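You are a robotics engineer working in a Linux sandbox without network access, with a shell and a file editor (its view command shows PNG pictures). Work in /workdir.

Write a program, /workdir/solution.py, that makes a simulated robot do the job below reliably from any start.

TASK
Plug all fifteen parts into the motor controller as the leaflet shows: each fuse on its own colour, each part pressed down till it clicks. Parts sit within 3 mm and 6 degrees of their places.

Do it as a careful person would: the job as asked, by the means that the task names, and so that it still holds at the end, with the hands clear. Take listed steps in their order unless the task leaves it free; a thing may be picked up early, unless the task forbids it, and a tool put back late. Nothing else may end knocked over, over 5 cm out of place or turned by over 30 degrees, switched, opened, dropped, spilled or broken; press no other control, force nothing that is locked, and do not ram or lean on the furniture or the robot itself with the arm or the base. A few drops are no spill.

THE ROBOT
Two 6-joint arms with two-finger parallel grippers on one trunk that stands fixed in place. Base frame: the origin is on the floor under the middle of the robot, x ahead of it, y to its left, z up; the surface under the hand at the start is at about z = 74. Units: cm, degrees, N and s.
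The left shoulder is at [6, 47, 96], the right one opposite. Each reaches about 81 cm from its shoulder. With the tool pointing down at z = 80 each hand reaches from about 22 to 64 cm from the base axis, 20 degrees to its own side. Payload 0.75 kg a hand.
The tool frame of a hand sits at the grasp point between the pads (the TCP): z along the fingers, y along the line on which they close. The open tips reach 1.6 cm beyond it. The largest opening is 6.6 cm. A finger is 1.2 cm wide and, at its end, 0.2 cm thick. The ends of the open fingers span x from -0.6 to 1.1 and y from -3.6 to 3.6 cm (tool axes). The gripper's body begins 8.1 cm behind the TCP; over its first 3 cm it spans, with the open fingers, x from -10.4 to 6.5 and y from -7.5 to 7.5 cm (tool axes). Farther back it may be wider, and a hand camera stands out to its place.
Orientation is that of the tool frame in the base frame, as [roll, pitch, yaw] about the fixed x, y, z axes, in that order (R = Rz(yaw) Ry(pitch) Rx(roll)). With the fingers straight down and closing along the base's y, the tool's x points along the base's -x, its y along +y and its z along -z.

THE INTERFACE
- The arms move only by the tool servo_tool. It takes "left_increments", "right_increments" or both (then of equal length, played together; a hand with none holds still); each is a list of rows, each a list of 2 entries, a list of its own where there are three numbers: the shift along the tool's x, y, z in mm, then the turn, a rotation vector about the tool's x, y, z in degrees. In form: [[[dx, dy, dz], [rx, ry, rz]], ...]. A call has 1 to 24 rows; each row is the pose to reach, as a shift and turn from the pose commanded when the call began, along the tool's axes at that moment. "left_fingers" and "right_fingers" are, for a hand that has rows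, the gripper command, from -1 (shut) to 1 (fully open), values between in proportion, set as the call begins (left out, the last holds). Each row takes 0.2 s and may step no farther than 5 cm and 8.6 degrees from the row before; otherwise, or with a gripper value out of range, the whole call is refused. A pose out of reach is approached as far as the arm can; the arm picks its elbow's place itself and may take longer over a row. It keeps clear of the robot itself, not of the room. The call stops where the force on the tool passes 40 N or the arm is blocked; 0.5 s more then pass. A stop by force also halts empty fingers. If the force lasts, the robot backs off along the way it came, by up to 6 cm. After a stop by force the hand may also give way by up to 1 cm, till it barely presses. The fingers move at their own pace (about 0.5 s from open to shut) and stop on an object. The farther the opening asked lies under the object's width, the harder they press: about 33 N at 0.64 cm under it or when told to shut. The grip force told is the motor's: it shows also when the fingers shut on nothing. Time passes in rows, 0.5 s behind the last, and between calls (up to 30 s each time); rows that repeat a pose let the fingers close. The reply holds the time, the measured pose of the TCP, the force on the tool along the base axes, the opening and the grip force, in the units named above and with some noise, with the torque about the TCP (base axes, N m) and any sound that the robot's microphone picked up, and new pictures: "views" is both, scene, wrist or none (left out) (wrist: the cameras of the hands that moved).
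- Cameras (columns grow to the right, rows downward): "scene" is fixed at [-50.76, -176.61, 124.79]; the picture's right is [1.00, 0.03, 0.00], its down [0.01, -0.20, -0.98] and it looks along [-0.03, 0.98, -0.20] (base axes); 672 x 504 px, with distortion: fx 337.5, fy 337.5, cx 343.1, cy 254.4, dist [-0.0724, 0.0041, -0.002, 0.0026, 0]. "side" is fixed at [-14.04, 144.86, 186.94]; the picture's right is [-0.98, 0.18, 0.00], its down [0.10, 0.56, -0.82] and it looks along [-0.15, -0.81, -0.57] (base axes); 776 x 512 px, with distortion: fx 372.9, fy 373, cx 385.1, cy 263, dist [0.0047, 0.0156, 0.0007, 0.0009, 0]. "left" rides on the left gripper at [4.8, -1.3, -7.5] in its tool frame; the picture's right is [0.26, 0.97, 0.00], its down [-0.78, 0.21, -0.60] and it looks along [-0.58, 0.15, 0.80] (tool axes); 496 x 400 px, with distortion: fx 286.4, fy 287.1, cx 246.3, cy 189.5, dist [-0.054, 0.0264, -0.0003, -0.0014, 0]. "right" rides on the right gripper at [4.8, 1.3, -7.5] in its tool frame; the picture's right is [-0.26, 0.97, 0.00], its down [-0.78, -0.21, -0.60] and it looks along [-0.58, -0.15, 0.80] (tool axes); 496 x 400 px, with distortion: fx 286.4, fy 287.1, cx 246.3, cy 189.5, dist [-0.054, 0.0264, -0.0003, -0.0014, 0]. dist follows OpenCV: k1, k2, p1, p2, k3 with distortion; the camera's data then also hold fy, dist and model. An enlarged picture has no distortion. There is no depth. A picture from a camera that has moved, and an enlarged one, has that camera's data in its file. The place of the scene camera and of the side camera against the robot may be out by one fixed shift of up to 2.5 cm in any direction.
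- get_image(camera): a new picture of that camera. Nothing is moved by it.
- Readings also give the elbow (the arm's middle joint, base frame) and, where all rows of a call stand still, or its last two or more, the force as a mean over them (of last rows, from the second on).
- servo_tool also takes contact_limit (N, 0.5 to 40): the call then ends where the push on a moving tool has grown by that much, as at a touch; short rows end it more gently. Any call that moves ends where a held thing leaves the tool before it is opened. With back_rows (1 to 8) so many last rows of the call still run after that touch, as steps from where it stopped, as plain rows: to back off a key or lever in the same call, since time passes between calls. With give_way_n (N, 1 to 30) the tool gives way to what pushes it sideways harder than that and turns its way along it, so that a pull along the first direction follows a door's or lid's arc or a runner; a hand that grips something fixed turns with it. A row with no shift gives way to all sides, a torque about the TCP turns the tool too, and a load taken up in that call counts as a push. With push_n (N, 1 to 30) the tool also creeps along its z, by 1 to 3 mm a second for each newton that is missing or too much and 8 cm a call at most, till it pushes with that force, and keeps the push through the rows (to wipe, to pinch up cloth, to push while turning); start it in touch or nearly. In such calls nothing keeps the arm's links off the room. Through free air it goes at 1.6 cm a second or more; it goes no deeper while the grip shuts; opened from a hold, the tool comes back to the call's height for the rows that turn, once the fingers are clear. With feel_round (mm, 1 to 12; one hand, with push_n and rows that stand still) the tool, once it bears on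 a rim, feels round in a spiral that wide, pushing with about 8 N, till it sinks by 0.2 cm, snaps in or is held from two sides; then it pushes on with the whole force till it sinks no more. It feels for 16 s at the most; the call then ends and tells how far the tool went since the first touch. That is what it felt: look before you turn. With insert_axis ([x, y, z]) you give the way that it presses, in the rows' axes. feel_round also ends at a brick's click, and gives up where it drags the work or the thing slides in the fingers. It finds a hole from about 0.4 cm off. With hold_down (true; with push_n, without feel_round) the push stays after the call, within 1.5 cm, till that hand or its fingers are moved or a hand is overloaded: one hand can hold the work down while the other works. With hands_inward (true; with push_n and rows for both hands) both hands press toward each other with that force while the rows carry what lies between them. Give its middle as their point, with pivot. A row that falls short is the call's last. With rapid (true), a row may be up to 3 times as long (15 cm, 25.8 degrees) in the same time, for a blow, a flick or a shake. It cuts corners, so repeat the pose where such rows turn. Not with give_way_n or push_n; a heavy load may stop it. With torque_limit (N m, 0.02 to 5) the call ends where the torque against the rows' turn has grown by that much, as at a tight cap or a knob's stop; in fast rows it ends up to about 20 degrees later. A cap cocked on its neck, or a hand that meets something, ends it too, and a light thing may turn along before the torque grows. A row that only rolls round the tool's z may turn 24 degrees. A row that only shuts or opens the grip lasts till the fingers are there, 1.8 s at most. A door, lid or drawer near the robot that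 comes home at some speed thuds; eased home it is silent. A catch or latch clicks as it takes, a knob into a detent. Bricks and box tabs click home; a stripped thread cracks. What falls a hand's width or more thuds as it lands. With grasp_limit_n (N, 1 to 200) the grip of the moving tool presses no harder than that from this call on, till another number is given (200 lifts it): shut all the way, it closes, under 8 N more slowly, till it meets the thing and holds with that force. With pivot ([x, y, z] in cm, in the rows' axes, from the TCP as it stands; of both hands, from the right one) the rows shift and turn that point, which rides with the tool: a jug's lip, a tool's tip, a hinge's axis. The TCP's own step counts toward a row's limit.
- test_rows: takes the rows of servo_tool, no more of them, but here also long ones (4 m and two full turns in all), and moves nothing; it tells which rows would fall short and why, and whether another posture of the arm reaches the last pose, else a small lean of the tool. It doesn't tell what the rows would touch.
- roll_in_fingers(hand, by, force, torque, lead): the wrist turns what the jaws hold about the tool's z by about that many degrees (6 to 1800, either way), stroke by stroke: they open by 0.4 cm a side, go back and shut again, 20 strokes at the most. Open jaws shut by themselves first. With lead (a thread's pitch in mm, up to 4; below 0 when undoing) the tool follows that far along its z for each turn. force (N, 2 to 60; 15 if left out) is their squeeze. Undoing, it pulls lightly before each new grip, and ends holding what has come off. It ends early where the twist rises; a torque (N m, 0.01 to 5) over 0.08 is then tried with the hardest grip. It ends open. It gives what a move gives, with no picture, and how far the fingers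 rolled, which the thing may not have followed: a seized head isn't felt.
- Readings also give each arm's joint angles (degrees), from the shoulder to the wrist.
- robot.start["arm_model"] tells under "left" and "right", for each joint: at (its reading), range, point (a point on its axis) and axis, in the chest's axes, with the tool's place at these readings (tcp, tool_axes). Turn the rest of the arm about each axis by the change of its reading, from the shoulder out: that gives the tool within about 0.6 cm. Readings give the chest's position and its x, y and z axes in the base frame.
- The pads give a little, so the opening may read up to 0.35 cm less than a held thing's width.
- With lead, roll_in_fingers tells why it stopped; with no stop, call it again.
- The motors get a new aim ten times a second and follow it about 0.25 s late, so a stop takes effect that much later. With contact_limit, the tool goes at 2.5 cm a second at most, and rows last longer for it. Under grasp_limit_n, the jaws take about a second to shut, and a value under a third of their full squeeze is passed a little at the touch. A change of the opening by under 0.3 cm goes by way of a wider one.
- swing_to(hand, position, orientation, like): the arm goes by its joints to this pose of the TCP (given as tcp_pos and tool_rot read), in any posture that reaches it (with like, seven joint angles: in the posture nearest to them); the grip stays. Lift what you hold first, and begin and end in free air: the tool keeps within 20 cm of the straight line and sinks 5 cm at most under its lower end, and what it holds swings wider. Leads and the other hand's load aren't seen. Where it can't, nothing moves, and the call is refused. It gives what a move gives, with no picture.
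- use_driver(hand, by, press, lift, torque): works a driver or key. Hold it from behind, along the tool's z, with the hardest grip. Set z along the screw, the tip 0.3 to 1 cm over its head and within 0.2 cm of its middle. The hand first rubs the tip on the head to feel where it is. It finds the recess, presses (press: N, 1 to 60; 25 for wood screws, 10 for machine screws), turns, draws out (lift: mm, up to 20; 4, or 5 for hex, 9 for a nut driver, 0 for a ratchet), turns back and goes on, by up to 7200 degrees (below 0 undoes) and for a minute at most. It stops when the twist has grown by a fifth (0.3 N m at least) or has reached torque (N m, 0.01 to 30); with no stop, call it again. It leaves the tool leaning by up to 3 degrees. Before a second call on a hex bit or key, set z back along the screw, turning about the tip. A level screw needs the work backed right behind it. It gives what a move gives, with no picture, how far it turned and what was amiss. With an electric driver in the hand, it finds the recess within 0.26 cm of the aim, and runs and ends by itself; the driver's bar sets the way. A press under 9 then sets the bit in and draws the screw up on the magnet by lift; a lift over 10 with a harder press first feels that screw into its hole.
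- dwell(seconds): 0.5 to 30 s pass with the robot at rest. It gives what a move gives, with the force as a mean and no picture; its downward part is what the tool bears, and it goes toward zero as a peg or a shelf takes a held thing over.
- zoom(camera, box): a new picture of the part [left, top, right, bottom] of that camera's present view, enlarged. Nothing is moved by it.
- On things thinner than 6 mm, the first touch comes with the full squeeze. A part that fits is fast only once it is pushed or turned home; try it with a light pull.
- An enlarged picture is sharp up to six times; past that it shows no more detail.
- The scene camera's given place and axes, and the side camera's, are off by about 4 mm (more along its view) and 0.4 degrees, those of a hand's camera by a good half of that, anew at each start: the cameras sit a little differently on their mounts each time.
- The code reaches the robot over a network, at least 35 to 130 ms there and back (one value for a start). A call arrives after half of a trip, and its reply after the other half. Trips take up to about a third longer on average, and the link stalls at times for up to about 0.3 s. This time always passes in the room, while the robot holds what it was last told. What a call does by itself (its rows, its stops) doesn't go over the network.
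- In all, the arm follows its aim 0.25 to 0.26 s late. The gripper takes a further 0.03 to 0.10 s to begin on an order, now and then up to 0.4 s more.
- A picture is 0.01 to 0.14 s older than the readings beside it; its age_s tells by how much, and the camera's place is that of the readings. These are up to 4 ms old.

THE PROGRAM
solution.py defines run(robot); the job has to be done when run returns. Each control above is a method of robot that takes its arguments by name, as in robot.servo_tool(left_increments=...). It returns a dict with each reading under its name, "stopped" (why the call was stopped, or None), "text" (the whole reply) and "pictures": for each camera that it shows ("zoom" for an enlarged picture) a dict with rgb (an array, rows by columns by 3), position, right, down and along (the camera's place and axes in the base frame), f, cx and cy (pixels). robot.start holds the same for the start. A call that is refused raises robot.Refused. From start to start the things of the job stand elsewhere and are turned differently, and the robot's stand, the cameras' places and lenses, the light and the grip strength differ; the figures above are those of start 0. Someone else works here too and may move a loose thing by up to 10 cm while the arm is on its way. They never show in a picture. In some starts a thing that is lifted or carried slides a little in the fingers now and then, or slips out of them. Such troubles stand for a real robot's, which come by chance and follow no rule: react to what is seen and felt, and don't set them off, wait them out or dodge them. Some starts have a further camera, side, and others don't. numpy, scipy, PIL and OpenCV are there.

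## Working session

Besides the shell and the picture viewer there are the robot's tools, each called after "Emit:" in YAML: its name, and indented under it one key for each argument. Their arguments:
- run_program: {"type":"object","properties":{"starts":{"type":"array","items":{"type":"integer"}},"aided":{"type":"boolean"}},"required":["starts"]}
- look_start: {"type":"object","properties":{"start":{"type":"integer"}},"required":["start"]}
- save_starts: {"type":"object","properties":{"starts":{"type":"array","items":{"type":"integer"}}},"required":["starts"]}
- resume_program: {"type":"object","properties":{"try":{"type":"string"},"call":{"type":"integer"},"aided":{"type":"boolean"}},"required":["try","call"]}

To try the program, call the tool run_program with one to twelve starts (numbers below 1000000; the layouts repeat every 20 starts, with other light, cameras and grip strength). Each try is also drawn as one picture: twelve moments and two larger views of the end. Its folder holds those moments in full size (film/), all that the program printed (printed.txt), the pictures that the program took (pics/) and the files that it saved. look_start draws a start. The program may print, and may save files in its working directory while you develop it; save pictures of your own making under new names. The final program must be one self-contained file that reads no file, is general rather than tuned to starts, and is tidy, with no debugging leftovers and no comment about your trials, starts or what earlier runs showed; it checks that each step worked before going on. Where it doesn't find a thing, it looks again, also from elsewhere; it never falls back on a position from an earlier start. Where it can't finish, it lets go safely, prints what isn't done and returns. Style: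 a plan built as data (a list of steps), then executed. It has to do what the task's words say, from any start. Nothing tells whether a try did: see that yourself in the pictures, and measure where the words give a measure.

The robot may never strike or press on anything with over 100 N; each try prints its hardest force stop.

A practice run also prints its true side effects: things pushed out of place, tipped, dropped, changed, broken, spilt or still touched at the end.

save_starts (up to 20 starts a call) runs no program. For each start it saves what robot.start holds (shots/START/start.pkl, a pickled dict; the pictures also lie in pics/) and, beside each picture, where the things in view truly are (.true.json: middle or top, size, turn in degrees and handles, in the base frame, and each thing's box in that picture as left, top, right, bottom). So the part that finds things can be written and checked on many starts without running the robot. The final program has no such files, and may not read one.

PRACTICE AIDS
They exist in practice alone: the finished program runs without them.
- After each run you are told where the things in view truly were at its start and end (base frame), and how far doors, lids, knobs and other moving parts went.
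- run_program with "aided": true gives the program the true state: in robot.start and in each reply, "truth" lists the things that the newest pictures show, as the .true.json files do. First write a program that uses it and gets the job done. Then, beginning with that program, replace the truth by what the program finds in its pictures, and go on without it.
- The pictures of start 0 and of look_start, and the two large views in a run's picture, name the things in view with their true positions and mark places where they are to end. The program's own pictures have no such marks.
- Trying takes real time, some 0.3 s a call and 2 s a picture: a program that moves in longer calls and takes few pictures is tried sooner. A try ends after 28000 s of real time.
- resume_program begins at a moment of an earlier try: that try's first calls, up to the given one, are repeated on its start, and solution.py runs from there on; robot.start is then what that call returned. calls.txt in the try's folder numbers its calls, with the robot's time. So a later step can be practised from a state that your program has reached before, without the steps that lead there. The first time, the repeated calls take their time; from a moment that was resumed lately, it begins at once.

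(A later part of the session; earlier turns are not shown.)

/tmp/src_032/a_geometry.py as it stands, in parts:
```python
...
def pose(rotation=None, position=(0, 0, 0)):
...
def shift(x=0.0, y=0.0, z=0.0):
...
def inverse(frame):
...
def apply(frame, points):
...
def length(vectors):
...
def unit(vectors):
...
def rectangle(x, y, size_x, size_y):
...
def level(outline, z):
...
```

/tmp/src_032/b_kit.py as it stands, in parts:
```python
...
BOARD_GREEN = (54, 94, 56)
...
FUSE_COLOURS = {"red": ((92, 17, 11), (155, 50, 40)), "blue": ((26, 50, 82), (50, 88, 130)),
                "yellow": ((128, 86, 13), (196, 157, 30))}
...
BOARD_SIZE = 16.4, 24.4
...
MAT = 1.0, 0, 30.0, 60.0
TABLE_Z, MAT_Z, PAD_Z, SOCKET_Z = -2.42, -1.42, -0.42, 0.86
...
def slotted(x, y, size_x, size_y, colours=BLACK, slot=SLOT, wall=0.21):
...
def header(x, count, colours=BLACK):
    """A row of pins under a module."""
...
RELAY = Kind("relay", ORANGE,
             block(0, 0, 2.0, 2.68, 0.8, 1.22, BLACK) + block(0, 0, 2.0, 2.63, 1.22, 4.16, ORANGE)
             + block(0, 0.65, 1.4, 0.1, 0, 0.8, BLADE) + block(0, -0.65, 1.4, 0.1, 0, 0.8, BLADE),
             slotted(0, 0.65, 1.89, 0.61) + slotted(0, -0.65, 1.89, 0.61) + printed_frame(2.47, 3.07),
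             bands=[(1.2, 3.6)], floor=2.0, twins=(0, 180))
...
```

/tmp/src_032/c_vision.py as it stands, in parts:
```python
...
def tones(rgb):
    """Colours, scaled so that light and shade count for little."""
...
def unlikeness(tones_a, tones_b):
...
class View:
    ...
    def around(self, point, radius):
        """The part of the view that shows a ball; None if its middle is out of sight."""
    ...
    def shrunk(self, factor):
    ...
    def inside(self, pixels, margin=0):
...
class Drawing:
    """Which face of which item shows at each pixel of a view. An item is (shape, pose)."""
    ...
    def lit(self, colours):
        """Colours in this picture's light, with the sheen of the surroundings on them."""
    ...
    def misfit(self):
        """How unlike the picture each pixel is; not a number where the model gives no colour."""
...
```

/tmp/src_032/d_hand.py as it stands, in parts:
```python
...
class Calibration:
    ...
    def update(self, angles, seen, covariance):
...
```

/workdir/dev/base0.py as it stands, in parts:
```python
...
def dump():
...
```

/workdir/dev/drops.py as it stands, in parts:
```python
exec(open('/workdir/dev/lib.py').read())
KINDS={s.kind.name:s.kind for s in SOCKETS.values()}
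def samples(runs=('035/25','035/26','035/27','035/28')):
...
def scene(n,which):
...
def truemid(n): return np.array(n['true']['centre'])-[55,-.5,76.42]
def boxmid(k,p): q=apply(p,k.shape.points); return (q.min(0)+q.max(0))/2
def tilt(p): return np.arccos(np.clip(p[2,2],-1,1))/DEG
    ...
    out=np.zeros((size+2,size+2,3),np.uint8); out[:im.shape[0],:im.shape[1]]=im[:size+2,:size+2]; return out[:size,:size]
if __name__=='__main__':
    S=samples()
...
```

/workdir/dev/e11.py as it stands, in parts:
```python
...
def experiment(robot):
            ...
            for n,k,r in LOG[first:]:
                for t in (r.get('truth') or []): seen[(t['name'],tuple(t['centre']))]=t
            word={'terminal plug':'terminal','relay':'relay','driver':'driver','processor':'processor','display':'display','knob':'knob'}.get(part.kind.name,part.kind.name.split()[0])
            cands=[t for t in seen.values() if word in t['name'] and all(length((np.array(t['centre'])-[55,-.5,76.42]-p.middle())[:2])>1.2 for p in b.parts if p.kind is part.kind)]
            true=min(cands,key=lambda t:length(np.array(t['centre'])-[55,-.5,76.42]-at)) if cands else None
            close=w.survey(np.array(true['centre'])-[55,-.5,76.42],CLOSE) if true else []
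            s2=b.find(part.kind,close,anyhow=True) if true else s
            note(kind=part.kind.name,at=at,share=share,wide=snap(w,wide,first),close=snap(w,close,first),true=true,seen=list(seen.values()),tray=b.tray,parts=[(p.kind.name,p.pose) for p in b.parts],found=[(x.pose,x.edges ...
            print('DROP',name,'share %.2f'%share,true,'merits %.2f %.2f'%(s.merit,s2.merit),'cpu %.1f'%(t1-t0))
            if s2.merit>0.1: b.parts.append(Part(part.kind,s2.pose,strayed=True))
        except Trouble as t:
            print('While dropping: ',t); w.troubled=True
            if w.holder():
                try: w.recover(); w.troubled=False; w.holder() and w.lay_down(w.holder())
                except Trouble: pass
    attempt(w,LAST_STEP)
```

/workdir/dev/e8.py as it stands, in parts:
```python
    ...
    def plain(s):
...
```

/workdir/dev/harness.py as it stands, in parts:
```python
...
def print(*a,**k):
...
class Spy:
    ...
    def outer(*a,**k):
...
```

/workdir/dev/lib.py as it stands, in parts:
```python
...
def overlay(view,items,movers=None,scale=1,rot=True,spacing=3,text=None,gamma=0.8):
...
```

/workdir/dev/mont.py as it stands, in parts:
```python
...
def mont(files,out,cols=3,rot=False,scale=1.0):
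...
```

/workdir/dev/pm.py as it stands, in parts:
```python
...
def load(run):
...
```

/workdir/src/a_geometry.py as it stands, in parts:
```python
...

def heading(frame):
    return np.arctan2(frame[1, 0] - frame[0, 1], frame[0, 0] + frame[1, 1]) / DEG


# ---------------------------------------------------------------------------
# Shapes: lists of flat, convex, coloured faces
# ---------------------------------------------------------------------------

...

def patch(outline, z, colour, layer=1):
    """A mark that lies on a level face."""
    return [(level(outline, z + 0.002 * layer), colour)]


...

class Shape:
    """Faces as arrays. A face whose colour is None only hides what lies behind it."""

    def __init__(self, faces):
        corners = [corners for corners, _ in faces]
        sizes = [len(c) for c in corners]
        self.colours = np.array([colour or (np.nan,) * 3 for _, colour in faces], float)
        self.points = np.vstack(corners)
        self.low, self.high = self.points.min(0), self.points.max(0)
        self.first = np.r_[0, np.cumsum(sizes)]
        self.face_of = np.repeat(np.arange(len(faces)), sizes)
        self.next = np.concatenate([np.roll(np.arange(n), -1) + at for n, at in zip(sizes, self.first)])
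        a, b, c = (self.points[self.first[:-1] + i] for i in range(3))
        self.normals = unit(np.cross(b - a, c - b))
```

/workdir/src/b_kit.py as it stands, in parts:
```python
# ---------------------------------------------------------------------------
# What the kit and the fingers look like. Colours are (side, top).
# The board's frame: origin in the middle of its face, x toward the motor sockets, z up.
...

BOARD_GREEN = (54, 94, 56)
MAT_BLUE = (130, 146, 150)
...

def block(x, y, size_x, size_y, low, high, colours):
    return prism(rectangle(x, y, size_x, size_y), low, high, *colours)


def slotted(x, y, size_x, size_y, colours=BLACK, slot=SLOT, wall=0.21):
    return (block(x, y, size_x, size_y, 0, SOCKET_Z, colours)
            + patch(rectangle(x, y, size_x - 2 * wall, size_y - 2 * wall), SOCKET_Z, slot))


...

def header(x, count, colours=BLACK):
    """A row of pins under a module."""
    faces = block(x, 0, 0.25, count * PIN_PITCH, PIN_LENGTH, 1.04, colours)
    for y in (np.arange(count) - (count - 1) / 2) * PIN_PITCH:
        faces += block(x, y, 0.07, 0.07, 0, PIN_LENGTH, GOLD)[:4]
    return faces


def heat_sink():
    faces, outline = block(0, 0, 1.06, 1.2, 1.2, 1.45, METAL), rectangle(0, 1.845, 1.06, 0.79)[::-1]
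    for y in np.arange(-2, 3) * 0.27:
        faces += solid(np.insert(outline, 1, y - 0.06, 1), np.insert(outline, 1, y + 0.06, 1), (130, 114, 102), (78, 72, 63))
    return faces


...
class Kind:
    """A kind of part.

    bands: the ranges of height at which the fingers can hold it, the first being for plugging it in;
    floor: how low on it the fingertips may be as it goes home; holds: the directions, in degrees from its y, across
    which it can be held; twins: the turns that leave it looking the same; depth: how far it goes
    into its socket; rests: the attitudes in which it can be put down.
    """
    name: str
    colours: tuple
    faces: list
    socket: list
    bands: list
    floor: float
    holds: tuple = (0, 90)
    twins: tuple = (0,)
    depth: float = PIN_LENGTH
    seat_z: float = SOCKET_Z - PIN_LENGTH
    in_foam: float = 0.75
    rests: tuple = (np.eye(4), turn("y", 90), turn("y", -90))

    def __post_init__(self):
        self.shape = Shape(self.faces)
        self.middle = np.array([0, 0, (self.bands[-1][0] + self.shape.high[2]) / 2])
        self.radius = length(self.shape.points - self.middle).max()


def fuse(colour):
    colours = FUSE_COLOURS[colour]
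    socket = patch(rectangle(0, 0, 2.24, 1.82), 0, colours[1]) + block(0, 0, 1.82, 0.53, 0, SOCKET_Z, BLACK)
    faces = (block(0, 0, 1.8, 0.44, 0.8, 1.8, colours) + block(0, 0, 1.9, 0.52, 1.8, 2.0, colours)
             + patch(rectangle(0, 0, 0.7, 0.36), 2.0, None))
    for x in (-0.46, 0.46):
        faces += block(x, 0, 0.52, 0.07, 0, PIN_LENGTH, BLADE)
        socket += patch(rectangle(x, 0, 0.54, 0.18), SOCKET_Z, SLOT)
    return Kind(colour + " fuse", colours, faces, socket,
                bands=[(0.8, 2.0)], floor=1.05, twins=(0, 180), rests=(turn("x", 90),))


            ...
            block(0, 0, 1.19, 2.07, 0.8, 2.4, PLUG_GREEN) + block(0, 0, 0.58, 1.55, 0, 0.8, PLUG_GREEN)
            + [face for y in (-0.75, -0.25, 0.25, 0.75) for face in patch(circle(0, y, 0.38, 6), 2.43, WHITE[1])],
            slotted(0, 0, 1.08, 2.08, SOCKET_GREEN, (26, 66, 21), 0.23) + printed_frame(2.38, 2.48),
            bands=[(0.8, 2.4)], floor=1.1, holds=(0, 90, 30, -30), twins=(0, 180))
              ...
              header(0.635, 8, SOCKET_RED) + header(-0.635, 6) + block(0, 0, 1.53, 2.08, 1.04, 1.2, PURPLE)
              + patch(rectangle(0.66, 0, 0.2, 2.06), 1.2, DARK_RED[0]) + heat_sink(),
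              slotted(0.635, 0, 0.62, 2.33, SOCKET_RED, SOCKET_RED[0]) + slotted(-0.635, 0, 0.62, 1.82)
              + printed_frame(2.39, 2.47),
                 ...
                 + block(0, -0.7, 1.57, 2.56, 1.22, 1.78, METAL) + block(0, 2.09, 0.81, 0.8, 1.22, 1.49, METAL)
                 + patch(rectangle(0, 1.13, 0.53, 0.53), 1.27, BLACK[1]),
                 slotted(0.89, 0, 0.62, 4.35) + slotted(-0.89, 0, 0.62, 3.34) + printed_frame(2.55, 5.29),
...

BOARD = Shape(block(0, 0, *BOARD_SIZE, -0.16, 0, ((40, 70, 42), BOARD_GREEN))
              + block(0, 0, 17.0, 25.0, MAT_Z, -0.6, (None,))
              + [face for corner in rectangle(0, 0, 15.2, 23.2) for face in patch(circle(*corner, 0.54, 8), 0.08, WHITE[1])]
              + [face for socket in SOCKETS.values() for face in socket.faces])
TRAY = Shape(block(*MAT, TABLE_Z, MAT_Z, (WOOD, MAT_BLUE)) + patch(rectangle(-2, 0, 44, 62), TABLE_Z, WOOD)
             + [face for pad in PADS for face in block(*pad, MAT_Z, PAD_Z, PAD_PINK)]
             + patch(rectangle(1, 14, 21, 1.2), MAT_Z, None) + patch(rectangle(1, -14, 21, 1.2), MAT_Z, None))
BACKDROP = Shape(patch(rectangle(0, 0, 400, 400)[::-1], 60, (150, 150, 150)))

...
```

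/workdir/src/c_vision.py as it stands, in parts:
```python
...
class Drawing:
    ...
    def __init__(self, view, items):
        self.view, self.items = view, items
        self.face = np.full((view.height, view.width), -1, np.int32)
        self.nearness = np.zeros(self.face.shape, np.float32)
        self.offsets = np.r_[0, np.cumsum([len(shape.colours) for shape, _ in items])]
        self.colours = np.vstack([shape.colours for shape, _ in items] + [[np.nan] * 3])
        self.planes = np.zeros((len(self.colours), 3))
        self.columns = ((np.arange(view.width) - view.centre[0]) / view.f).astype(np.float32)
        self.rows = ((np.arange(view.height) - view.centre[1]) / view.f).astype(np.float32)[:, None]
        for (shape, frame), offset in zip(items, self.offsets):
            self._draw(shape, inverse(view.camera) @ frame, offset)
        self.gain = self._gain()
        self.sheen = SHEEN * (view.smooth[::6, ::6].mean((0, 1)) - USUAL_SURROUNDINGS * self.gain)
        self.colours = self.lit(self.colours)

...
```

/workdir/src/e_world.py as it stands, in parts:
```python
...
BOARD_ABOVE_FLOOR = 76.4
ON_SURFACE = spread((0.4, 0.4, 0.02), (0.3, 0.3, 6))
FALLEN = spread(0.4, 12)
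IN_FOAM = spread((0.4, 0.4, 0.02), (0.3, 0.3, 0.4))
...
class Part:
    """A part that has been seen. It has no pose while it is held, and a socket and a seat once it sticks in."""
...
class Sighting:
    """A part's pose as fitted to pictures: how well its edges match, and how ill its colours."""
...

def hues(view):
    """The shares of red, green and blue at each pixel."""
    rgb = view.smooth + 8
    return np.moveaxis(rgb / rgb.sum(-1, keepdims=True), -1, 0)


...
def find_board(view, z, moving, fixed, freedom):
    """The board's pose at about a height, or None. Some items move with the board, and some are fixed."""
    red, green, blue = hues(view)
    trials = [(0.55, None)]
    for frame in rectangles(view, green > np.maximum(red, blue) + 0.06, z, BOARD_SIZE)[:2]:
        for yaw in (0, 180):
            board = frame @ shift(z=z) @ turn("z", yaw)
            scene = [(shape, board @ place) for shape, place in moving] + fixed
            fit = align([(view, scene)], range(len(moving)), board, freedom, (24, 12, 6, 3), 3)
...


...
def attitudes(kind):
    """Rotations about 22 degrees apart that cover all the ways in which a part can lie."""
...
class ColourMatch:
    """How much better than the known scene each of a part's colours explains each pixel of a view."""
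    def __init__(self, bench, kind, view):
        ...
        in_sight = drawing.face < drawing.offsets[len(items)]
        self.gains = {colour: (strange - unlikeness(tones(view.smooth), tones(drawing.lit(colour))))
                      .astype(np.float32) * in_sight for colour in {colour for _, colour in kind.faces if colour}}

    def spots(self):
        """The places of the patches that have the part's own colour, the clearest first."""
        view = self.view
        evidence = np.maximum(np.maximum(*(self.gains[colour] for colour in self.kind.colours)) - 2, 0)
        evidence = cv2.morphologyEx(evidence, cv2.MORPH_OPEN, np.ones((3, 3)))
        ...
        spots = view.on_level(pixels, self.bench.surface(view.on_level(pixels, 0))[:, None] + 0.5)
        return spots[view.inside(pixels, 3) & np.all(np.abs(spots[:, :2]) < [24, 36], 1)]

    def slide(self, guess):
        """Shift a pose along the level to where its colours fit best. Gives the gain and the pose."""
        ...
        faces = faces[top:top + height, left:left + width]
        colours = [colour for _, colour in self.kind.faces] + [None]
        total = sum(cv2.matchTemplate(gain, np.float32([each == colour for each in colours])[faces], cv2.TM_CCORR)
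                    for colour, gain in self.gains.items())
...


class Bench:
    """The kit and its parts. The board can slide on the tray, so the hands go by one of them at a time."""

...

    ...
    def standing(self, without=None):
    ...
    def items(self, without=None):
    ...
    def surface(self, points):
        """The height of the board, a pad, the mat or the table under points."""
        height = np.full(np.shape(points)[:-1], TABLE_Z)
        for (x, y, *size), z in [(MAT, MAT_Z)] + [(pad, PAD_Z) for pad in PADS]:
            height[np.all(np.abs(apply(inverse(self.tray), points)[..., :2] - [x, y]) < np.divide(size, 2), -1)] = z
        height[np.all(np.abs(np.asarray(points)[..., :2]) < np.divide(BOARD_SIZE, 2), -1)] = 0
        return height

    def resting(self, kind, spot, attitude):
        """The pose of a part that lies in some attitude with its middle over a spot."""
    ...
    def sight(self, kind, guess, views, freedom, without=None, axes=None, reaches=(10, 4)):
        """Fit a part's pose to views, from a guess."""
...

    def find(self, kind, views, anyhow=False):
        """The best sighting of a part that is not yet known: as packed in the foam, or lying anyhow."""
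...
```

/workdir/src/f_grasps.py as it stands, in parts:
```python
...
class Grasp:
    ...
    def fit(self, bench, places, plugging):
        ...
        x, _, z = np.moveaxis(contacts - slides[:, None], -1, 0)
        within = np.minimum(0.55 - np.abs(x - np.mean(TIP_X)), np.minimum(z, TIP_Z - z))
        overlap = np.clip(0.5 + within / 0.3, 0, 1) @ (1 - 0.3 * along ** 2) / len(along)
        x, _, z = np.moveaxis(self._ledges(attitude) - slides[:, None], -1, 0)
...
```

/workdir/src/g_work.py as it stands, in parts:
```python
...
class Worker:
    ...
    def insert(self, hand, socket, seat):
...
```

View /tmp/m.png

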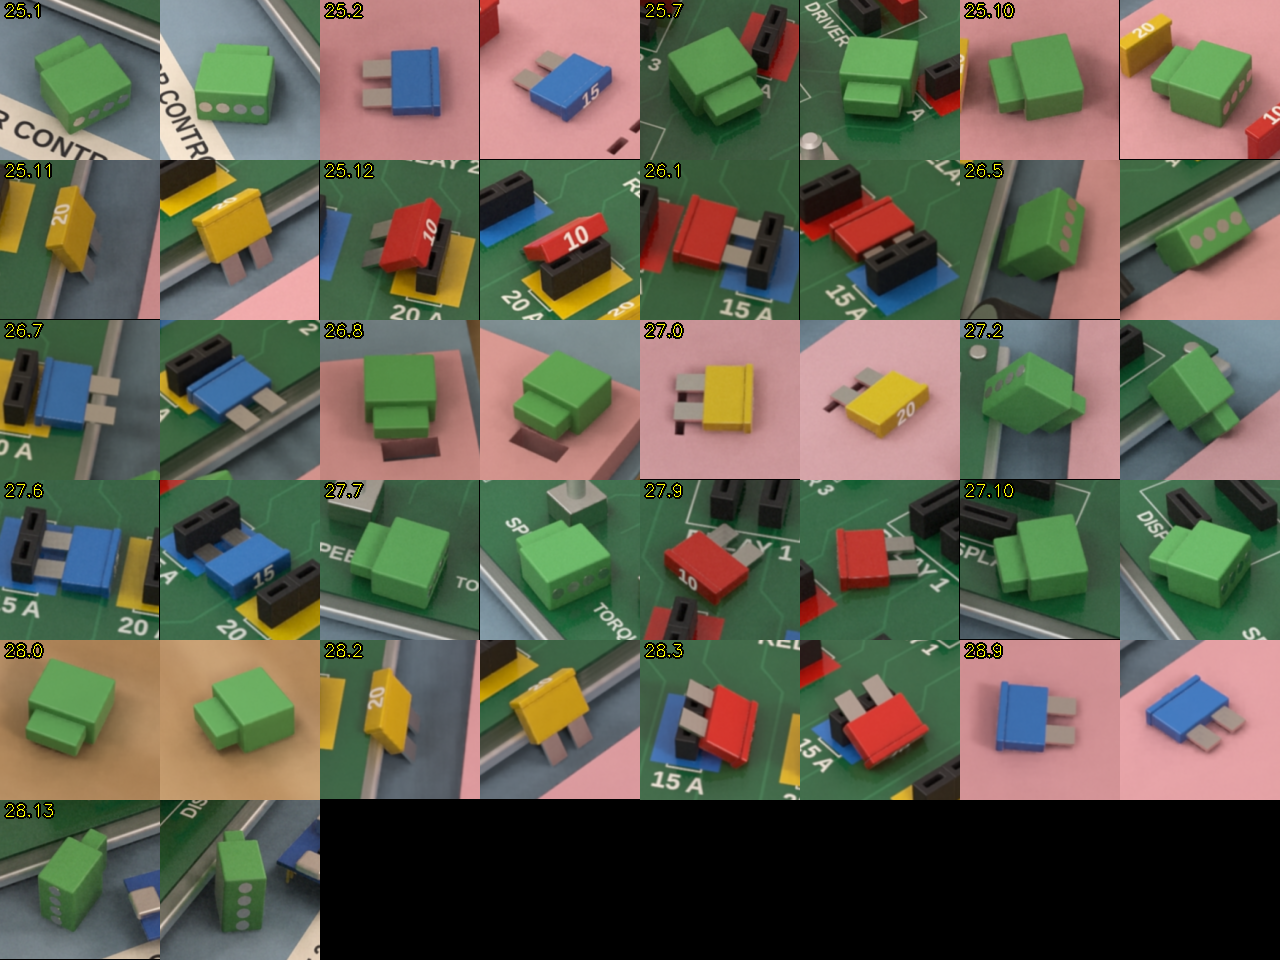

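```bash
cd /workdir; cp -r src /tmp/src_035; python3 - <<'E'
import sys; sys.path.insert(0,'/workdir/dev'); from ed import Ed
with Ed('a') as e:
    e.rep('''# Shapes: lists of flat, convex, coloured faces
''','''# Shapes: lists of flat, convex faces. A face's paint is a pair of colours:
# how it looks when it faces sideways, and how when it faces up.
''')
    e.cut('def patch(','class Shape','''def plain(colour):
    return colour, colour


def patch(outline, z, paint):
    """A mark that lies on a level face."""
    return [(level(outline, z + 0.002), paint)]


def solid(foot, top, paint, end_paint=None):
    sides = [(np.array([foot[i - 1], foot[i], top[i], top[i - 1]]), paint) for i in range(len(foot))]
    return sides + [(top, end_paint or paint), (foot[::-1], end_paint or paint)]


def prism(outline, low, high, paint):
    return solid(level(outline, low), level(outline, high), paint)


def block(x, y, size_x, size_y, low, high, paint):
    return prism(rectangle(x, y, size_x, size_y), low, high, paint)


''')
    e.rep('"""Faces as arrays. A face whose colour is None only hides what lies behind it."""','"""Faces as arrays. A face whose paint is None only hides what lies behind it."""')
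    e.rep('''        self.colours = np.array([colour or (np.nan,) * 3 for _, colour in faces], float)
''','''        self.paints = np.array([paint or plain((np.nan,) * 3) for _, paint in faces], float)
''')
    e.s=e.s.rstrip()+'''

    def upness(self, frame):
        """How far each face is turned up in a pose, from 0 to 1."""
        return np.maximum(self.normals @ frame[2, :3], 0)

    def colours(self, frame):
        side, top = self.paints[:, 0], self.paints[:, 1]
        return side + (top - side) * self.upness(frame)[:, None]
'''
with Ed('b') as e:
    e.rep('# What the kit and the fingers look like. Colours are (side, top).','# What the kit and the fingers look like.')
    e.cut('BOARD_GREEN =','BOARD_SIZE','''BOARD_GREEN = (40, 70, 42), (54, 94, 56)
WOOD = plain((190, 148, 95))
MAT_BLUE = WOOD[0], (130, 146, 150)
PAD_PINK = (118, 72, 71), (217, 141, 132)
BLACK = (17, 16, 14), (43, 39, 34)
SLOT = plain((10, 9, 8))
SOCKET_RED = (70, 12, 8), (184, 42, 33)
SOCKET_GREEN = (36, 77, 30), (100, 176, 84)
PLUG_GREEN = (45, 82, 33), (76, 133, 62)
ORANGE = (135, 64, 15), (212, 128, 48)
PURPLE = (48, 22, 50), (66, 36, 68)
NAVY = (18, 28, 55), (39, 62, 110)
DARK_RED = (88, 26, 20), (115, 30, 22)
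METAL = (92, 76, 76), (128, 120, 104)
FIN = (78, 72, 63), (130, 114, 102)
WHITE = (125, 113, 92), (190, 185, 158)
FUSE_PAINTS = {"red": ((92, 17, 11), (155, 50, 40)), "blue": ((26, 50, 82), (50, 88, 130)),
               "yellow": ((128, 86, 13), (196, 157, 30))}
GOLD = (85, 70, 20), (190, 145, 55)
BLADE = (48, 60, 44), (128, 120, 104)
PRINT = plain((140, 155, 130))
FINGER = plain((30, 26, 21))

''')
    e.cut('def block(','def slotted','')
    e.rep('''def slotted(x, y, size_x, size_y, colours=BLACK, slot=SLOT, wall=0.21):
    return (block(x, y, size_x, size_y, 0, SOCKET_Z, colours)''','''def slotted(x, y, size_x, size_y, paint=BLACK, slot=SLOT, wall=0.21):
    return (block(x, y, size_x, size_y, 0, SOCKET_Z, paint)''')
    e.rep('def header(x, count, colours=BLACK)','def header(x, count, paint=BLACK)'); e.rep('PIN_LENGTH, 1.04, colours)','PIN_LENGTH, 1.04, paint)')
    e.rep('(130, 114, 102), (78, 72, 63))','plain(FIN[1]), FIN)')
    e.rep('    colours: tuple\n','    paint: tuple\n')
    e.rep('''    colours = FUSE_COLOURS[colour]
    socket = patch(rectangle(0, 0, 2.24, 1.82), 0, colours[1])''','''    paint = FUSE_PAINTS[colour]
    socket = patch(rectangle(0, 0, 2.24, 1.82), 0, paint)''')
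    e.rep('0.8, 1.8, colours) + block(0, 0, 1.9, 0.52, 1.8, 2.0, colours)','0.8, 1.8, paint) + block(0, 0, 1.9, 0.52, 1.8, 2.0, paint)')
    e.rep('" fuse", colours, faces','" fuse", paint, faces')
    e.rep('WHITE[1])','WHITE)'); e.rep('(BOARD_GREEN, WHITE))','(BOARD_GREEN[1], WHITE[1]))')
    e.rep('(26, 66, 21), 0.23','plain((26, 66, 21)), 0.23'); e.rep('DARK_RED[0])','plain(DARK_RED[0]))'); e.rep('SOCKET_RED, SOCKET_RED[0])','SOCKET_RED, plain(SOCKET_RED[0]))')
    e.rep('BLACK[1])','BLACK)'); e.rep('*BLACK)','BLACK)'); e.rep('*WHITE)','WHITE)')
    e.rep('((40, 70, 42), BOARD_GREEN))','BOARD_GREEN)'); e.rep('(None,))','None)'); e.rep('(WOOD, MAT_BLUE))','MAT_BLUE)')
    e.rep('60, (150, 150, 150))','60, plain((150, 150, 150)))')
with Ed('c') as e:
    e.rep('np.cumsum([len(shape.colours) for','np.cumsum([len(shape.paints) for')
    e.rep('[shape.colours for shape, _ in items]','[shape.colours(frame) for shape, frame in items]')
with Ed('e') as e:
    e.rep('''        self.gains = {colour: (strange - unlikeness(tones(view.smooth), tones(drawing.lit(colour))))
                      .astype(np.float32) * in_sight for colour in {colour for _, colour in kind.faces if colour}}
''','''        colours = {colour for _, paint in kind.faces if paint for colour in paint}
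        self.gains = {colour: np.float32(strange - unlikeness(tones(view.smooth), tones(drawing.lit(colour)))) * in_sight
                      for colour in colours}
''')
    e.rep('self.kind.colours))','self.kind.paint))')
    e.rep('''        colours = [colour for _, colour in self.kind.faces] + [None]
''','''        upness = self.kind.shape.upness(guess)
        colours = [paint and paint[round(up)] for (_, paint), up in zip(self.kind.faces, upness)] + [None]
''')
E
grep -n "\.colours\|FUSE_COLOURS\|BOARD_GREEN" src/*.py | cut -c1-150
cat > dev/t_drops.py <<'E'
__name__='x'
exec(open('/workdir/dev/drops.py').read())
import multiprocessing as mp
S=samples()
if len(sys.argv)>2: S=[n for n in S if n['name'] in sys.argv[2:] or any(w in n['kind'] for w in sys.argv[2:])]
def one(i):
    n=S[i]; b,vs=scene(n,sys.argv[1]); t=time.process_time(); s=b.find(n['K'],vs,anyhow=True); return s.pose,s.edges,s.misfit,s.merit,time.process_time()-t
sys.modules['x']=sys.modules['__main__']
with mp.Pool(2) as p: R=p.map(one,range(len(S)),1)
bad=0; good=[]
for n,(p,e,m,merit,t) in zip(S,R):
    d=length(boxmid(n['K'],p)-truemid(n)) if p is not None else 99; dt=tilt(p)-n['true']['tilt'] if p is not None else 0
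    ok=d<.4 and abs(dt)<12; bad+=not ok
    if ok and merit>.25: good.append('%s %.2f'%(n['name'],merit))
    else: print(n['name'],n['kind'][:9].ljust(9),'tilt %3d'%n['true']['tilt'],'merit %.2f (%.2f %.1f) off %.1f %3.0f'%(merit,e,m,d,dt),'' if ok else 'BAD')
print('bad',bad,'good',len(good),'of',len(S),'cpu %.1f'%np.mean([r[-1] for r in R]))
pickle.dump({n['name']:r for n,r in zip(S,R)},open('/tmp/found_%s.pkl'%sys.argv[1],'wb'))
E
export OMP_NUM_THREADS=1; time python3 dev/t_drops.py close
```

```text
src/b_kit.py:9:BOARD_GREEN = (40, 70, 42), (54, 94, 56)
src/b_kit.py:134:            block(0, 0, 1.4, 1.4, 0, SOCKET_Z, (BOARD_GREEN[1], WHITE[1])) + prism(circle(0, 0, 0.6, 12), SOCKET_Z, 1.9, WHITE),
src/b_kit.py:137:FUSES = {colour: fuse(colour) for colour in FUSE_COLOURS}
src/b_kit.py:163:BOARD = Shape(block(0, 0, *BOARD_SIZE, -0.16, 0, BOARD_GREEN)
src/c_vision.py:88:        self.colours = np.vstack([shape.colours(frame) for shape, frame in items] + [[np.nan] * 3])
src/c_vision.py:89:        self.planes = np.zeros((len(self.colours), 3))
src/c_vision.py:96:        self.colours = self.lit(self.colours)
src/c_vision.py:127:        drawn = self.colours[self.face[::6, ::6]].reshape(-1, 3)
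src/c_vision.py:144:        return unlikeness(tones(self.view.smooth), tones(cv2.GaussianBlur(self.colours[self.face], (5, 5), 1.4)))
src/c_vision.py:174:        steps = tones(self.colours[other]) - tones(self.colours[own])Traceback (most recent call last):
  File "/workdir/dev/t_drops.py", line 2, in <module>
    exec(open('/workdir/dev/drops.py').read())
    ~~~~^^^^^^^^^^^^^^^^^^^^^^^^^^^^^^^^^^^^^^
  File "<string>", line 1, in <module>
  File "<string>", line 2, in <module>
  File "/workdir/src/b_kit.py", line 137, in <module>
    FUSES = {colour: fuse(colour) for colour in FUSE_COLOURS}
                                                ^^^^^^^^^^^^
NameError: name 'FUSE_COLOURS' is not defined

real	0m0.314s
user	0m0.280s
sys	0m0.032s
```

```bash
cd /workdir; sed -i 's/FUSE_COLOURS/FUSE_PAINTS/' src/b_kit.py; sed -i "s/^__name__='x'//; s/^sys.modules.*//" dev/t_drops.py; sed -i "s/^if __name__=='__main__':/if sys.argv[0].endswith('\/drops.py'):/" dev/drops.py; export OMP_NUM_THREADS=1; time python3 dev/t_drops.py close
```

```text
25.0 relay     tilt 104 merit -0.00 (0.43 5.2) off 0.3 -64 BAD
25.3 driver    tilt 112 merit 0.43 (0.59 2.0) off 6.1 -112 BAD
26.0 driver    tilt   0 merit 0.04 (0.39 4.2) off 1.1   8 BAD
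26.12 yellow fu tilt   1 merit 0.11 (0.41 3.6) off 0.7  -0 BAD
26.14 relay     tilt  87 merit 0.14 (0.43 3.5) off 0.4  -2 
27.11 knob      tilt  86 merit 0.17 (0.44 3.2) off 0.4  43 BAD
27.13 relay     tilt  14 merit 0.22 (0.65 5.2) off 3.2  79 BAD
28.0 terminal  tilt  90 merit 0.59 (0.73 1.7) off 0.8  -2 BAD
28.2 yellow fu tilt  31 merit 0.60 (0.88 3.4) off 2.2  10 BAD
28.14 knob      tilt   0 merit -0.06 (0.40 5.6) off 1.7 122 BAD
bad 9 good 48 of 58 cpu 4.1
real	2m1.366s
user	3m58.071s
sys	0m1.800s
```

```bash
cd /workdir; cat > dev/showdrops.py <<'E'
exec(open('/workdir/dev/drops.py').read())
S=samples(); ims=[]; F=pickle.load(open('/tmp/found_%s.pkl'%sys.argv[1],'rb'))
for n in S:
    if n['name'] in sys.argv[2:]:
        b,vs=scene(n,sys.argv[1])
        for j,v in enumerate(vs):
            c=v.around(truemid(n),n['K'].radius*1.6)
            if c is None: ims.append(np.zeros((210,210,3),np.uint8)); continue
            c=c.shrunk(210/max(c.width,c.height)); p=F[n['name']][0]
            im=overlay(c,[(n['K'].shape,p if p is not None else shift(z=500))]+b.items()+c.foreground,text=n['name'],spacing=4); out=np.zeros((212,212,3),np.uint8); out[:im.shape[0],:im.shape[1]]=im[:212,:212]; ims.append(out[:210,:210])
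mont(ims,'/tmp/m.png',6)
E
python3 dev/showdrops.py close 25.0 25.3 26.0 26.12 26.14 27.11 27.13 28.0 28.2 28.14
```

```text
(no output)
```

View /tmp/m.png

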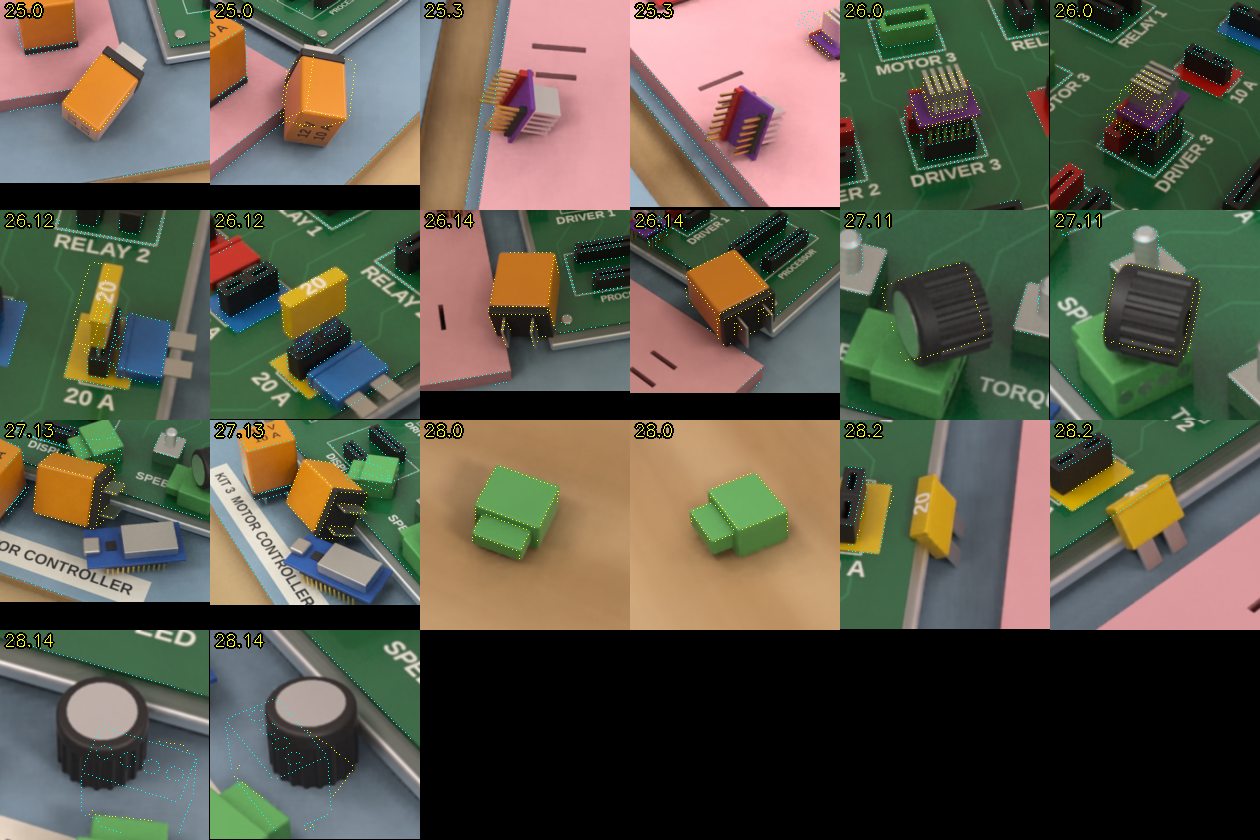

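```bash
cd /workdir; python3 - <<'E'
import sys; sys.path.insert(0,'/workdir/dev'); from ed import Ed
with Ed('a') as e:
    e.rep('''def heading(frame):''','''def nearest_to_lines(points, directions, weights):
    across = (np.eye(3) - directions[:, None] * directions[..., None]) * np.reshape(weights, (-1, 1, 1))
    return np.linalg.solve(across.sum(0), np.einsum("nij,nj->i", across, points))


def heading(frame):''') if 0 else None
with Ed('e') as e:
    e.rep('''        return spots[view.inside(pixels, 3) & np.all(np.abs(spots[:, :2]) < [24, 36], 1)]
''','''        return spots[view.inside(pixels, 3) & within(spots, SEARCH_AREA)]
''')
    e.rep('''            height[np.all(np.abs(apply(inverse(self.tray), points)[..., :2] - [x, y]) < np.divide(size, 2), -1)] = z
        height[np.all(np.abs(np.asarray(points)[..., :2]) < np.divide(BOARD_SIZE, 2), -1)] = 0
''','''            height[within(apply(inverse(self.tray), points), area)] = z
        height[within(points, (0, 0, *BOARD_SIZE))] = 0
''')
    e.rep('for (x, y, *size), z in [(MAT','for area, z in [(MAT')
    e.rep('''def hues(view):''','''def within(points, area):
    """Which points lie over an area, given by its middle and its size."""
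    return np.all(np.abs(np.asarray(points)[..., :2] - area[:2]) < np.divide(area[2:], 2), -1)


def hues(view):''')
    e.rep('ON_SURFACE =','SEARCH_AREA = -7, 0, 54, 72\nON_SURFACE =')
    e.rep('''class Bench:''','''def slide_in_space(matches, guess):
    """Shift a pose to where its colours fit best in all the views of some matches. Gives the gain and the pose."""
    total, stiffness, pull = 1.0, np.zeros((3, 3)), np.zeros(3)
    for match in matches:
        gain, slid = match.slide(guess)
        ray = unit(apply(slid, match.kind.middle) - match.view.camera[:3, 3])
        across = max(gain, 0) * (np.eye(3) - np.outer(ray, ray))
        total, stiffness, pull = total + max(gain, 0), stiffness + across, pull + across @ (slid - guess)[:3, 3]
    return total, shift(*np.linalg.solve(stiffness + 0.003 * total * np.eye(3), pull)) @ guess


class Bench:''')
    e.cut('    def find(self, kind','','''    def guesses(self, kind, spot, views, anyhow):
        """Poses, each with its freedom, in which a part may be at a spot that the first view shows."""
        crops = [view.around(spot, 2 * kind.radius) for view in views]
        matches = [ColourMatch(self, kind, crop.shrunk(min(90 / max(crop.width, crop.height), 1)))
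                   for crop in crops if crop]
        if self.surface(spot) == PAD_Z:
            yield matches[0].slide(pose(self.tray[:3, :3], (*spot[:2], PAD_Z - kind.in_foam)))[1], IN_FOAM
        if anyhow:
            slid = [slide_in_space(matches, self.resting(kind, spot, attitude)) for attitude in attitudes(kind)]
            for _, guess in sorted(slid, key=lambda entry: -entry[0])[:12]:
                yield guess, FALLEN

    def find(self, kind, views, anyhow=False):
        """The best sighting of a part that is not yet known: as packed in the foam, or lying anyhow."""
        best, known = Sighting(None), [part.middle() for part in self.standing() if part.kind is kind]
        for views in (views, views[::-1]):
            for spot in ColourMatch(self, kind, views[0]).spots()[:3]:
                for guess, freedom in self.guesses(kind, spot, views, anyhow):
                    sighting = self.sight(kind, guess, views, freedom)
                    middle = apply(sighting.pose, kind.middle)
                    if sighting.merit > best.merit and all(length(middle - other) > 1.2 for other in known):
                        best = sighting
                if best.merit > 0.4:
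                    return best
        return best
''')
E
grep -n "within" src/f_grasps.py; sed -i 's/within = np.minimum(0.55/inset = np.minimum(0.55/; s/0.5 + within \/ 0.3/0.5 + inset \/ 0.3/' src/f_grasps.py; export OMP_NUM_THREADS=1; time python3 dev/t_drops.py close;
```

```text
32:        """The part's corners within the band."""
66:        within = np.minimum(0.55 - np.abs(x - np.mean(TIP_X)), np.minimum(z, TIP_Z - z))
67:        overlap = np.clip(0.5 + within / 0.3, 0, 1) @ (1 - 0.3 * along ** 2) / len(along)
25.0 relay     tilt 104 merit -0.06 (0.38 5.3) off 0.5 -52 BAD
25.3 driver    tilt 112 merit 0.43 (0.59 2.0) off 6.1 -112 BAD
25.8 driver    tilt  50 merit -0.60 (0.05 7.9) off 0.6  73 BAD
25.11 yellow fu tilt  28 merit -0.11 (0.24 4.2) off 1.1  89 BAD
26.14 relay     tilt  87 merit -0.10 (0.32 5.0) off 1.9  -3 BAD
27.7 terminal  tilt  90 merit 0.17 (0.27 1.3) off 0.3   3 
27.13 relay     tilt  14 merit 0.21 (0.65 5.3) off 3.2  79 BAD
28.0 terminal  tilt  90 merit 0.59 (0.74 1.7) off 0.8  -3 BAD
28.2 yellow fu tilt  31 merit -0.26 (0.24 5.9) off 0.4  89 BAD
28.12 driver    tilt   2 merit -0.41 (0.12 6.3) off 0.6 148 BAD
28.14 knob      tilt   0 merit 0.05 (0.50 5.3) off 0.4 134 BAD
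bad 10 good 47 of 58 cpu 6.6
real	3m15.899s
user	6m21.882s
sys	0m1.599s
```

```bash
cd /workdir; export OMP_NUM_THREADS=1; time python3 dev/t_drops.py wide
```

```text
25.5 knob      tilt  90 merit 0.77 (0.83 0.7) off 0.2  47 BAD
25.8 driver    tilt  50 merit -0.17 (0.11 3.4) off 4.3  14 BAD
26.4 knob      tilt  52 merit 0.69 (0.78 1.0) off 0.2  83 BAD
26.7 blue fuse tilt  87 merit 0.60 (0.73 1.6) off 0.1 -18 BAD
26.9 driver    tilt   0 merit 0.39 (0.57 2.1) off 11.2   3 BAD
26.10 driver    tilt   0 merit 0.39 (0.50 1.3) off 16.9   5 BAD
26.14 relay     tilt  87 merit 0.01 (0.44 5.2) off 1.3 -31 BAD
27.2 terminal  tilt  51 merit 0.38 (0.43 0.6) off 0.4  78 BAD
27.13 relay     tilt  14 merit 0.17 (0.60 5.2) off 3.2  78 BAD
28.0 terminal  tilt  90 merit -1.00 (0.00 12.0) off 99.0   0 BAD
28.1 relay     tilt  90 merit -1.00 (0.00 12.0) off 99.0   0 BAD
28.2 yellow fu tilt  31 merit 0.33 (0.69 4.4) off 2.5  48 BAD
28.12 driver    tilt   2 merit -0.16 (0.19 4.3) off 0.9  99 BAD
bad 13 good 45 of 58 cpu 6.4
real	3m16.608s
user	6m13.761s
sys	0m0.672s
```

```bash
cd /workdir; cat > /tmp/t2.py <<'E'
exec(open('/workdir/dev/drops.py').read())
S=samples(); ims=[]
for n in S:
    if n['kind']=='relay':
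        b,vs=scene(n,'close'); p=n['found'][1][0]
        for v in vs:
            c=v.around(apply(p,RELAY.middle),RELAY.radius+1); it=[(RELAY.shape,p)]+b.items()+c.foreground; d=Drawing(c,it); m=d.misfit()
            o=n['name']+' gain %s'%d.gain
            for f in range(len(RELAY.faces)):
                k=cv2.erode((d.face==f).astype(np.uint8),np.ones((5,5)))>0
                if k.sum()>600: o+=' | up %.1f %s/%s %.1f'%(RELAY.shape.upness(p)[f],np.median(c.smooth[k],0).astype(int),d.colours[f].astype(int),np.nanmean(m[k]))
            print(o)
E
python3 /tmp/t2.py
```

```text
25.0 gain [0.86 0.87 0.9 ] | up 0.9 [52 48 46]/[41 36 34] 0.4 | up 0.9 [225 122  31]/[183 111  46] 6.3 | up 0.0 [124  87  69]/[122  59  19] 10.5 | up 0.9 [203 188 175]/[111 104  95] 2.7
25.0 gain [0.91 0.93 0.99] | up 0.9 [60 56 54]/[42 38 36] 1.0 | up 0.9 [237 131  40]/[191 118  49] 3.6 | up 0.3 [158  75  46]/[150  82  29] 5.5 | up 0.0 [117  62  30]/[127  62  18] 5.9
26.13 gain [0.72 0.7  0.59] | up 0.0 [22 15  8]/[19 15 10] 0.9 | up 1.0 [29 25 21]/[38 31 22] 0.9 | up 0.0 [109  50   8]/[105  49  11] 0.9 | up 1.0 [178  92  18]/[160  93  30] 4.2 | up 0.0 [108  52  13]/[105  49  11] 0.5 | up 1.0 [124 109  91]/[100  88  63] 0.9
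26.13 gain [0.68 0.66 0.59] | up 1.0 [29 25 21]/[37 30 21] 0.6 | up 1.0 [171  88  15]/[152  89  30] 6.3 | up 0.0 [90 37  4]/[100  47  10] 1.8
26.14 gain [0.68 0.67 0.63] | up 1.0 [29 25 22]/[31 26 22] 0.1 | up 0.0 [15 13 11]/[13 11  9] 0.7 | up 0.1 [101  55  11]/[100  49  13] 0.9 | up 1.0 [179  93  20]/[145  86  31] 5.5 | up 1.0 [37 43 44]/[88 80 66] 5.5 | up 1.0 [13 11 10]/[88 80 66] 9.8
26.14 gain [0.69 0.68 0.65] | up 1.0 [31 27 23]/[29 25 21] 0.1 | up 0.0 [16 15 12]/[12 10  8] 3.0 | up 0.0 [158  79  19]/[93 42  9] 6.2 | up 1.0 [175  90  19]/[145  85  30] 5.2 | up 1.0 [35 39 40]/[87 80 66] 5.8 | up 1.0 [14 12 11]/[87 80 66] 9.7
27.4 gain [0.88 0.92 0.96] | up 0.0 [165  84  25]/[120  61  16] 1.5 | up 1.0 [214 120  31]/[188 120  48] 4.5
27.4 gain [0.96 0.98 1.04] | up 0.0 [123  62  20]/[130  65  17] 1.3 | up 0.0 [179  96  32]/[130  65  17] 2.3 | up 1.0 [223 127  33]/[203 128  51] 4.5
27.13 gain [0.81 0.84 0.72] | up 0.5 [30 27 25]/[23 23 17] 0.6 | up 0.0 [24 23 22]/[14 14 10] 0.9 | up 0.5 [177  94  11]/[140  80  22] 9.0 | up 0.9 [175 100  21]/[163 100  31] 2.6
27.13 gain [0.98 1.   0.89] | up 0.5 [36 34 32]/[27 27 20] 0.9 | up 0.0 [16 16 15]/[15 16 12] 0.4 | up 0.5 [210 118  16]/[167  95  27] 8.5 | up 0.9 [202 118  26]/[194 119  37] 2.1
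28.1 gain [0.95 0.86 0.76] | up 0.0 [27 19 12]/[28 19 11] 0.2 | up 1.0 [43 37 33]/[53 39 26] 2.5 | up 0.0 [122  52   7]/[141  61  12] 0.5 | up 1.0 [233 121  29]/[214 116  37] 1.8 | up 1.0 [103  86  72]/[134 109  80] 1.1 | up 1.0 [147 125 109]/[134 109  80] 1.3
28.1 gain [0.87 0.79 0.72] | up 0.0 [21 14  8]/[26 18 10] 0.3 | up 1.0 [50 43 39]/[48 36 25] 1.9 | up 0.0 [107  45   5]/[128  55  11] 0.6 | up 1.0 [206 106  22]/[194 106  35] 3.4 | up 0.0 [129  72  32]/[128  55  11] 8.6 | up 1.0 [168 143 124]/[122  99  75] 1.7
28.4 gain [0.85 0.83 0.77] | up 1.0 [42 35 32]/[41 36 30] 0.1 | up 1.0 [224 116  27]/[185 110  41] 5.6 | up 0.0 [150  71  20]/[122  59  16] 2.7
28.4 gain [0.82 0.79 0.8 ] | up 1.0 [39 32 29]/[38 34 30] 0.1 | up 0.0 [17 14 13]/[17 16 14] 0.5 | up 1.0 [207 107  25]/[177 104  41] 5.7 | up 0.0 [98 45 14]/[114  54  14] 1.2 | up 0.0 [143  75  30]/[116  56  15] 3.8
```

```bash
cd /workdir; cat > /tmp/t3.py <<'E'
exec(open('/workdir/dev/drops.py').read())
from collections import defaultdict
S=samples(); C=defaultdict(list); names={v:k for k,v in globals().items() if isinstance(v,tuple) and len(v)==2 and isinstance(v[0],tuple)}; names.update({v:k for k,v in FUSE_PAINTS.items()})
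for n in S:
    for which in ('wide','close'):
        b,vs=scene(n,which)
        p,e,m=n['found'][1]
        if e>.55: b.parts.append(Part(n['K'],p))
        for v in vs:
            for part in b.parts:
                c=v.around(part.middle(),part.kind.radius+1)
                if not c: continue
                d=Drawing(c,[(part.kind.shape,part.pose)]+b.items(part)+c.foreground); up=part.kind.shape.upness(part.pose)
                for f in np.flatnonzero(np.bincount(d.face.ravel()+1,minlength=9999)[1:len(up)+1]>120):
                    k=cv2.erode((d.face==f).astype(np.uint8),np.ones((7,7)))>0; paint=part.kind.faces[f][1]
                    if paint and k.sum()>25 and not .2<up[f]<.9: C[names.get(paint,str(paint)),paint[round(up[f])],round(up[f])].append(np.maximum((np.median(c.smooth[k],0)-d.sheen)/d.gain,0))
for (name,col,up),v in sorted(C.items()):
    if len(v)<8: continue
    v=np.array(v); t=tones(v); best=min(np.r_[v,[np.median(v,0)]],key=lambda c:unlikeness(t,tones(c)).mean())
    print(name,up,len(v),col,'misfit %.1f p90 %.1f'%(unlikeness(t,tones(col)).mean(),np.percentile(unlikeness(t,tones(col)),90)),'best',best.round(),'%.1f p90 %.1f'%(unlikeness(t,tones(best)).mean(),np.percentile(unlikeness(t,tones(best)),90)))
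E
python3 /tmp/t3.py
```

```text
BLACK 0 88 (17, 16, 14) misfit 1.0 p90 1.7 best [25. 19. 16.] 0.5 p90 1.1
BLACK 1 76 (43, 39, 34) misfit 1.7 p90 3.9 best [52. 45. 40.] 1.5 p90 3.3
BLADE 1 34 (128, 120, 104) misfit 1.2 p90 1.9 best [143. 133. 111.] 1.1 p90 2.2
DARK_RED 1 58 (115, 30, 22) misfit 2.1 p90 3.5 best [175.  42.  34.] 0.7 p90 1.7
FIN 0 19 (78, 72, 63) misfit 3.7 p90 6.6 best [119.  76.  76.] 0.9 p90 1.8
METAL 0 14 (92, 76, 76) misfit 4.3 p90 11.2 best [71. 66. 81.] 2.1 p90 7.1
METAL 1 66 (128, 120, 104) misfit 0.7 p90 1.1 best [170. 152. 126.] 0.2 p90 0.2
NAVY 1 31 (39, 62, 110) misfit 1.0 p90 3.3 best [ 39.  70. 126.] 0.4 p90 1.4
ORANGE 0 108 (135, 64, 15) misfit 3.4 p90 9.8 best [160.  80.  27.] 2.6 p90 6.6
ORANGE 1 63 (212, 128, 48) misfit 5.1 p90 10.7 best [228. 128.  32.] 1.1 p90 3.8
PLUG_GREEN 0 143 (45, 82, 33) misfit 1.8 p90 5.1 best [56. 95. 43.] 1.6 p90 3.3
PLUG_GREEN 1 61 (76, 133, 62) misfit 1.6 p90 2.1 best [ 89. 161.  69.] 1.5 p90 3.6
PURPLE 1 54 (66, 36, 68) misfit 3.1 p90 11.1 best [68. 32. 81.] 2.3 p90 12.0
WHITE 0 60 (125, 113, 92) misfit 0.5 p90 1.0 best [132. 117.  95.] 0.5 p90 1.0
WHITE 1 100 (190, 185, 158) misfit 1.3 p90 1.9 best [187. 169. 146.] 1.1 p90 1.6
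blue 0 14 (26, 50, 82) misfit 1.2 p90 1.8 best [19. 38. 65.] 1.3 p90 2.0
blue 1 40 (50, 88, 130) misfit 2.2 p90 6.2 best [ 58. 106. 168.] 1.2 p90 4.1
red 0 19 (92, 17, 11) misfit 0.7 p90 1.0 best [119.  21.  15.] 0.4 p90 0.6
red 1 14 (155, 50, 40) misfit 6.6 p90 7.2 best [189.  37.  26.] 0.2 p90 0.6
yellow 0 25 (128, 86, 13) misfit 0.9 p90 2.1 best [112.  73.  11.] 0.8 p90 1.5
yellow 1 16 (196, 157, 30) misfit 4.2 p90 5.6 best [206. 165.  18.] 0.1 p90 0.3
```

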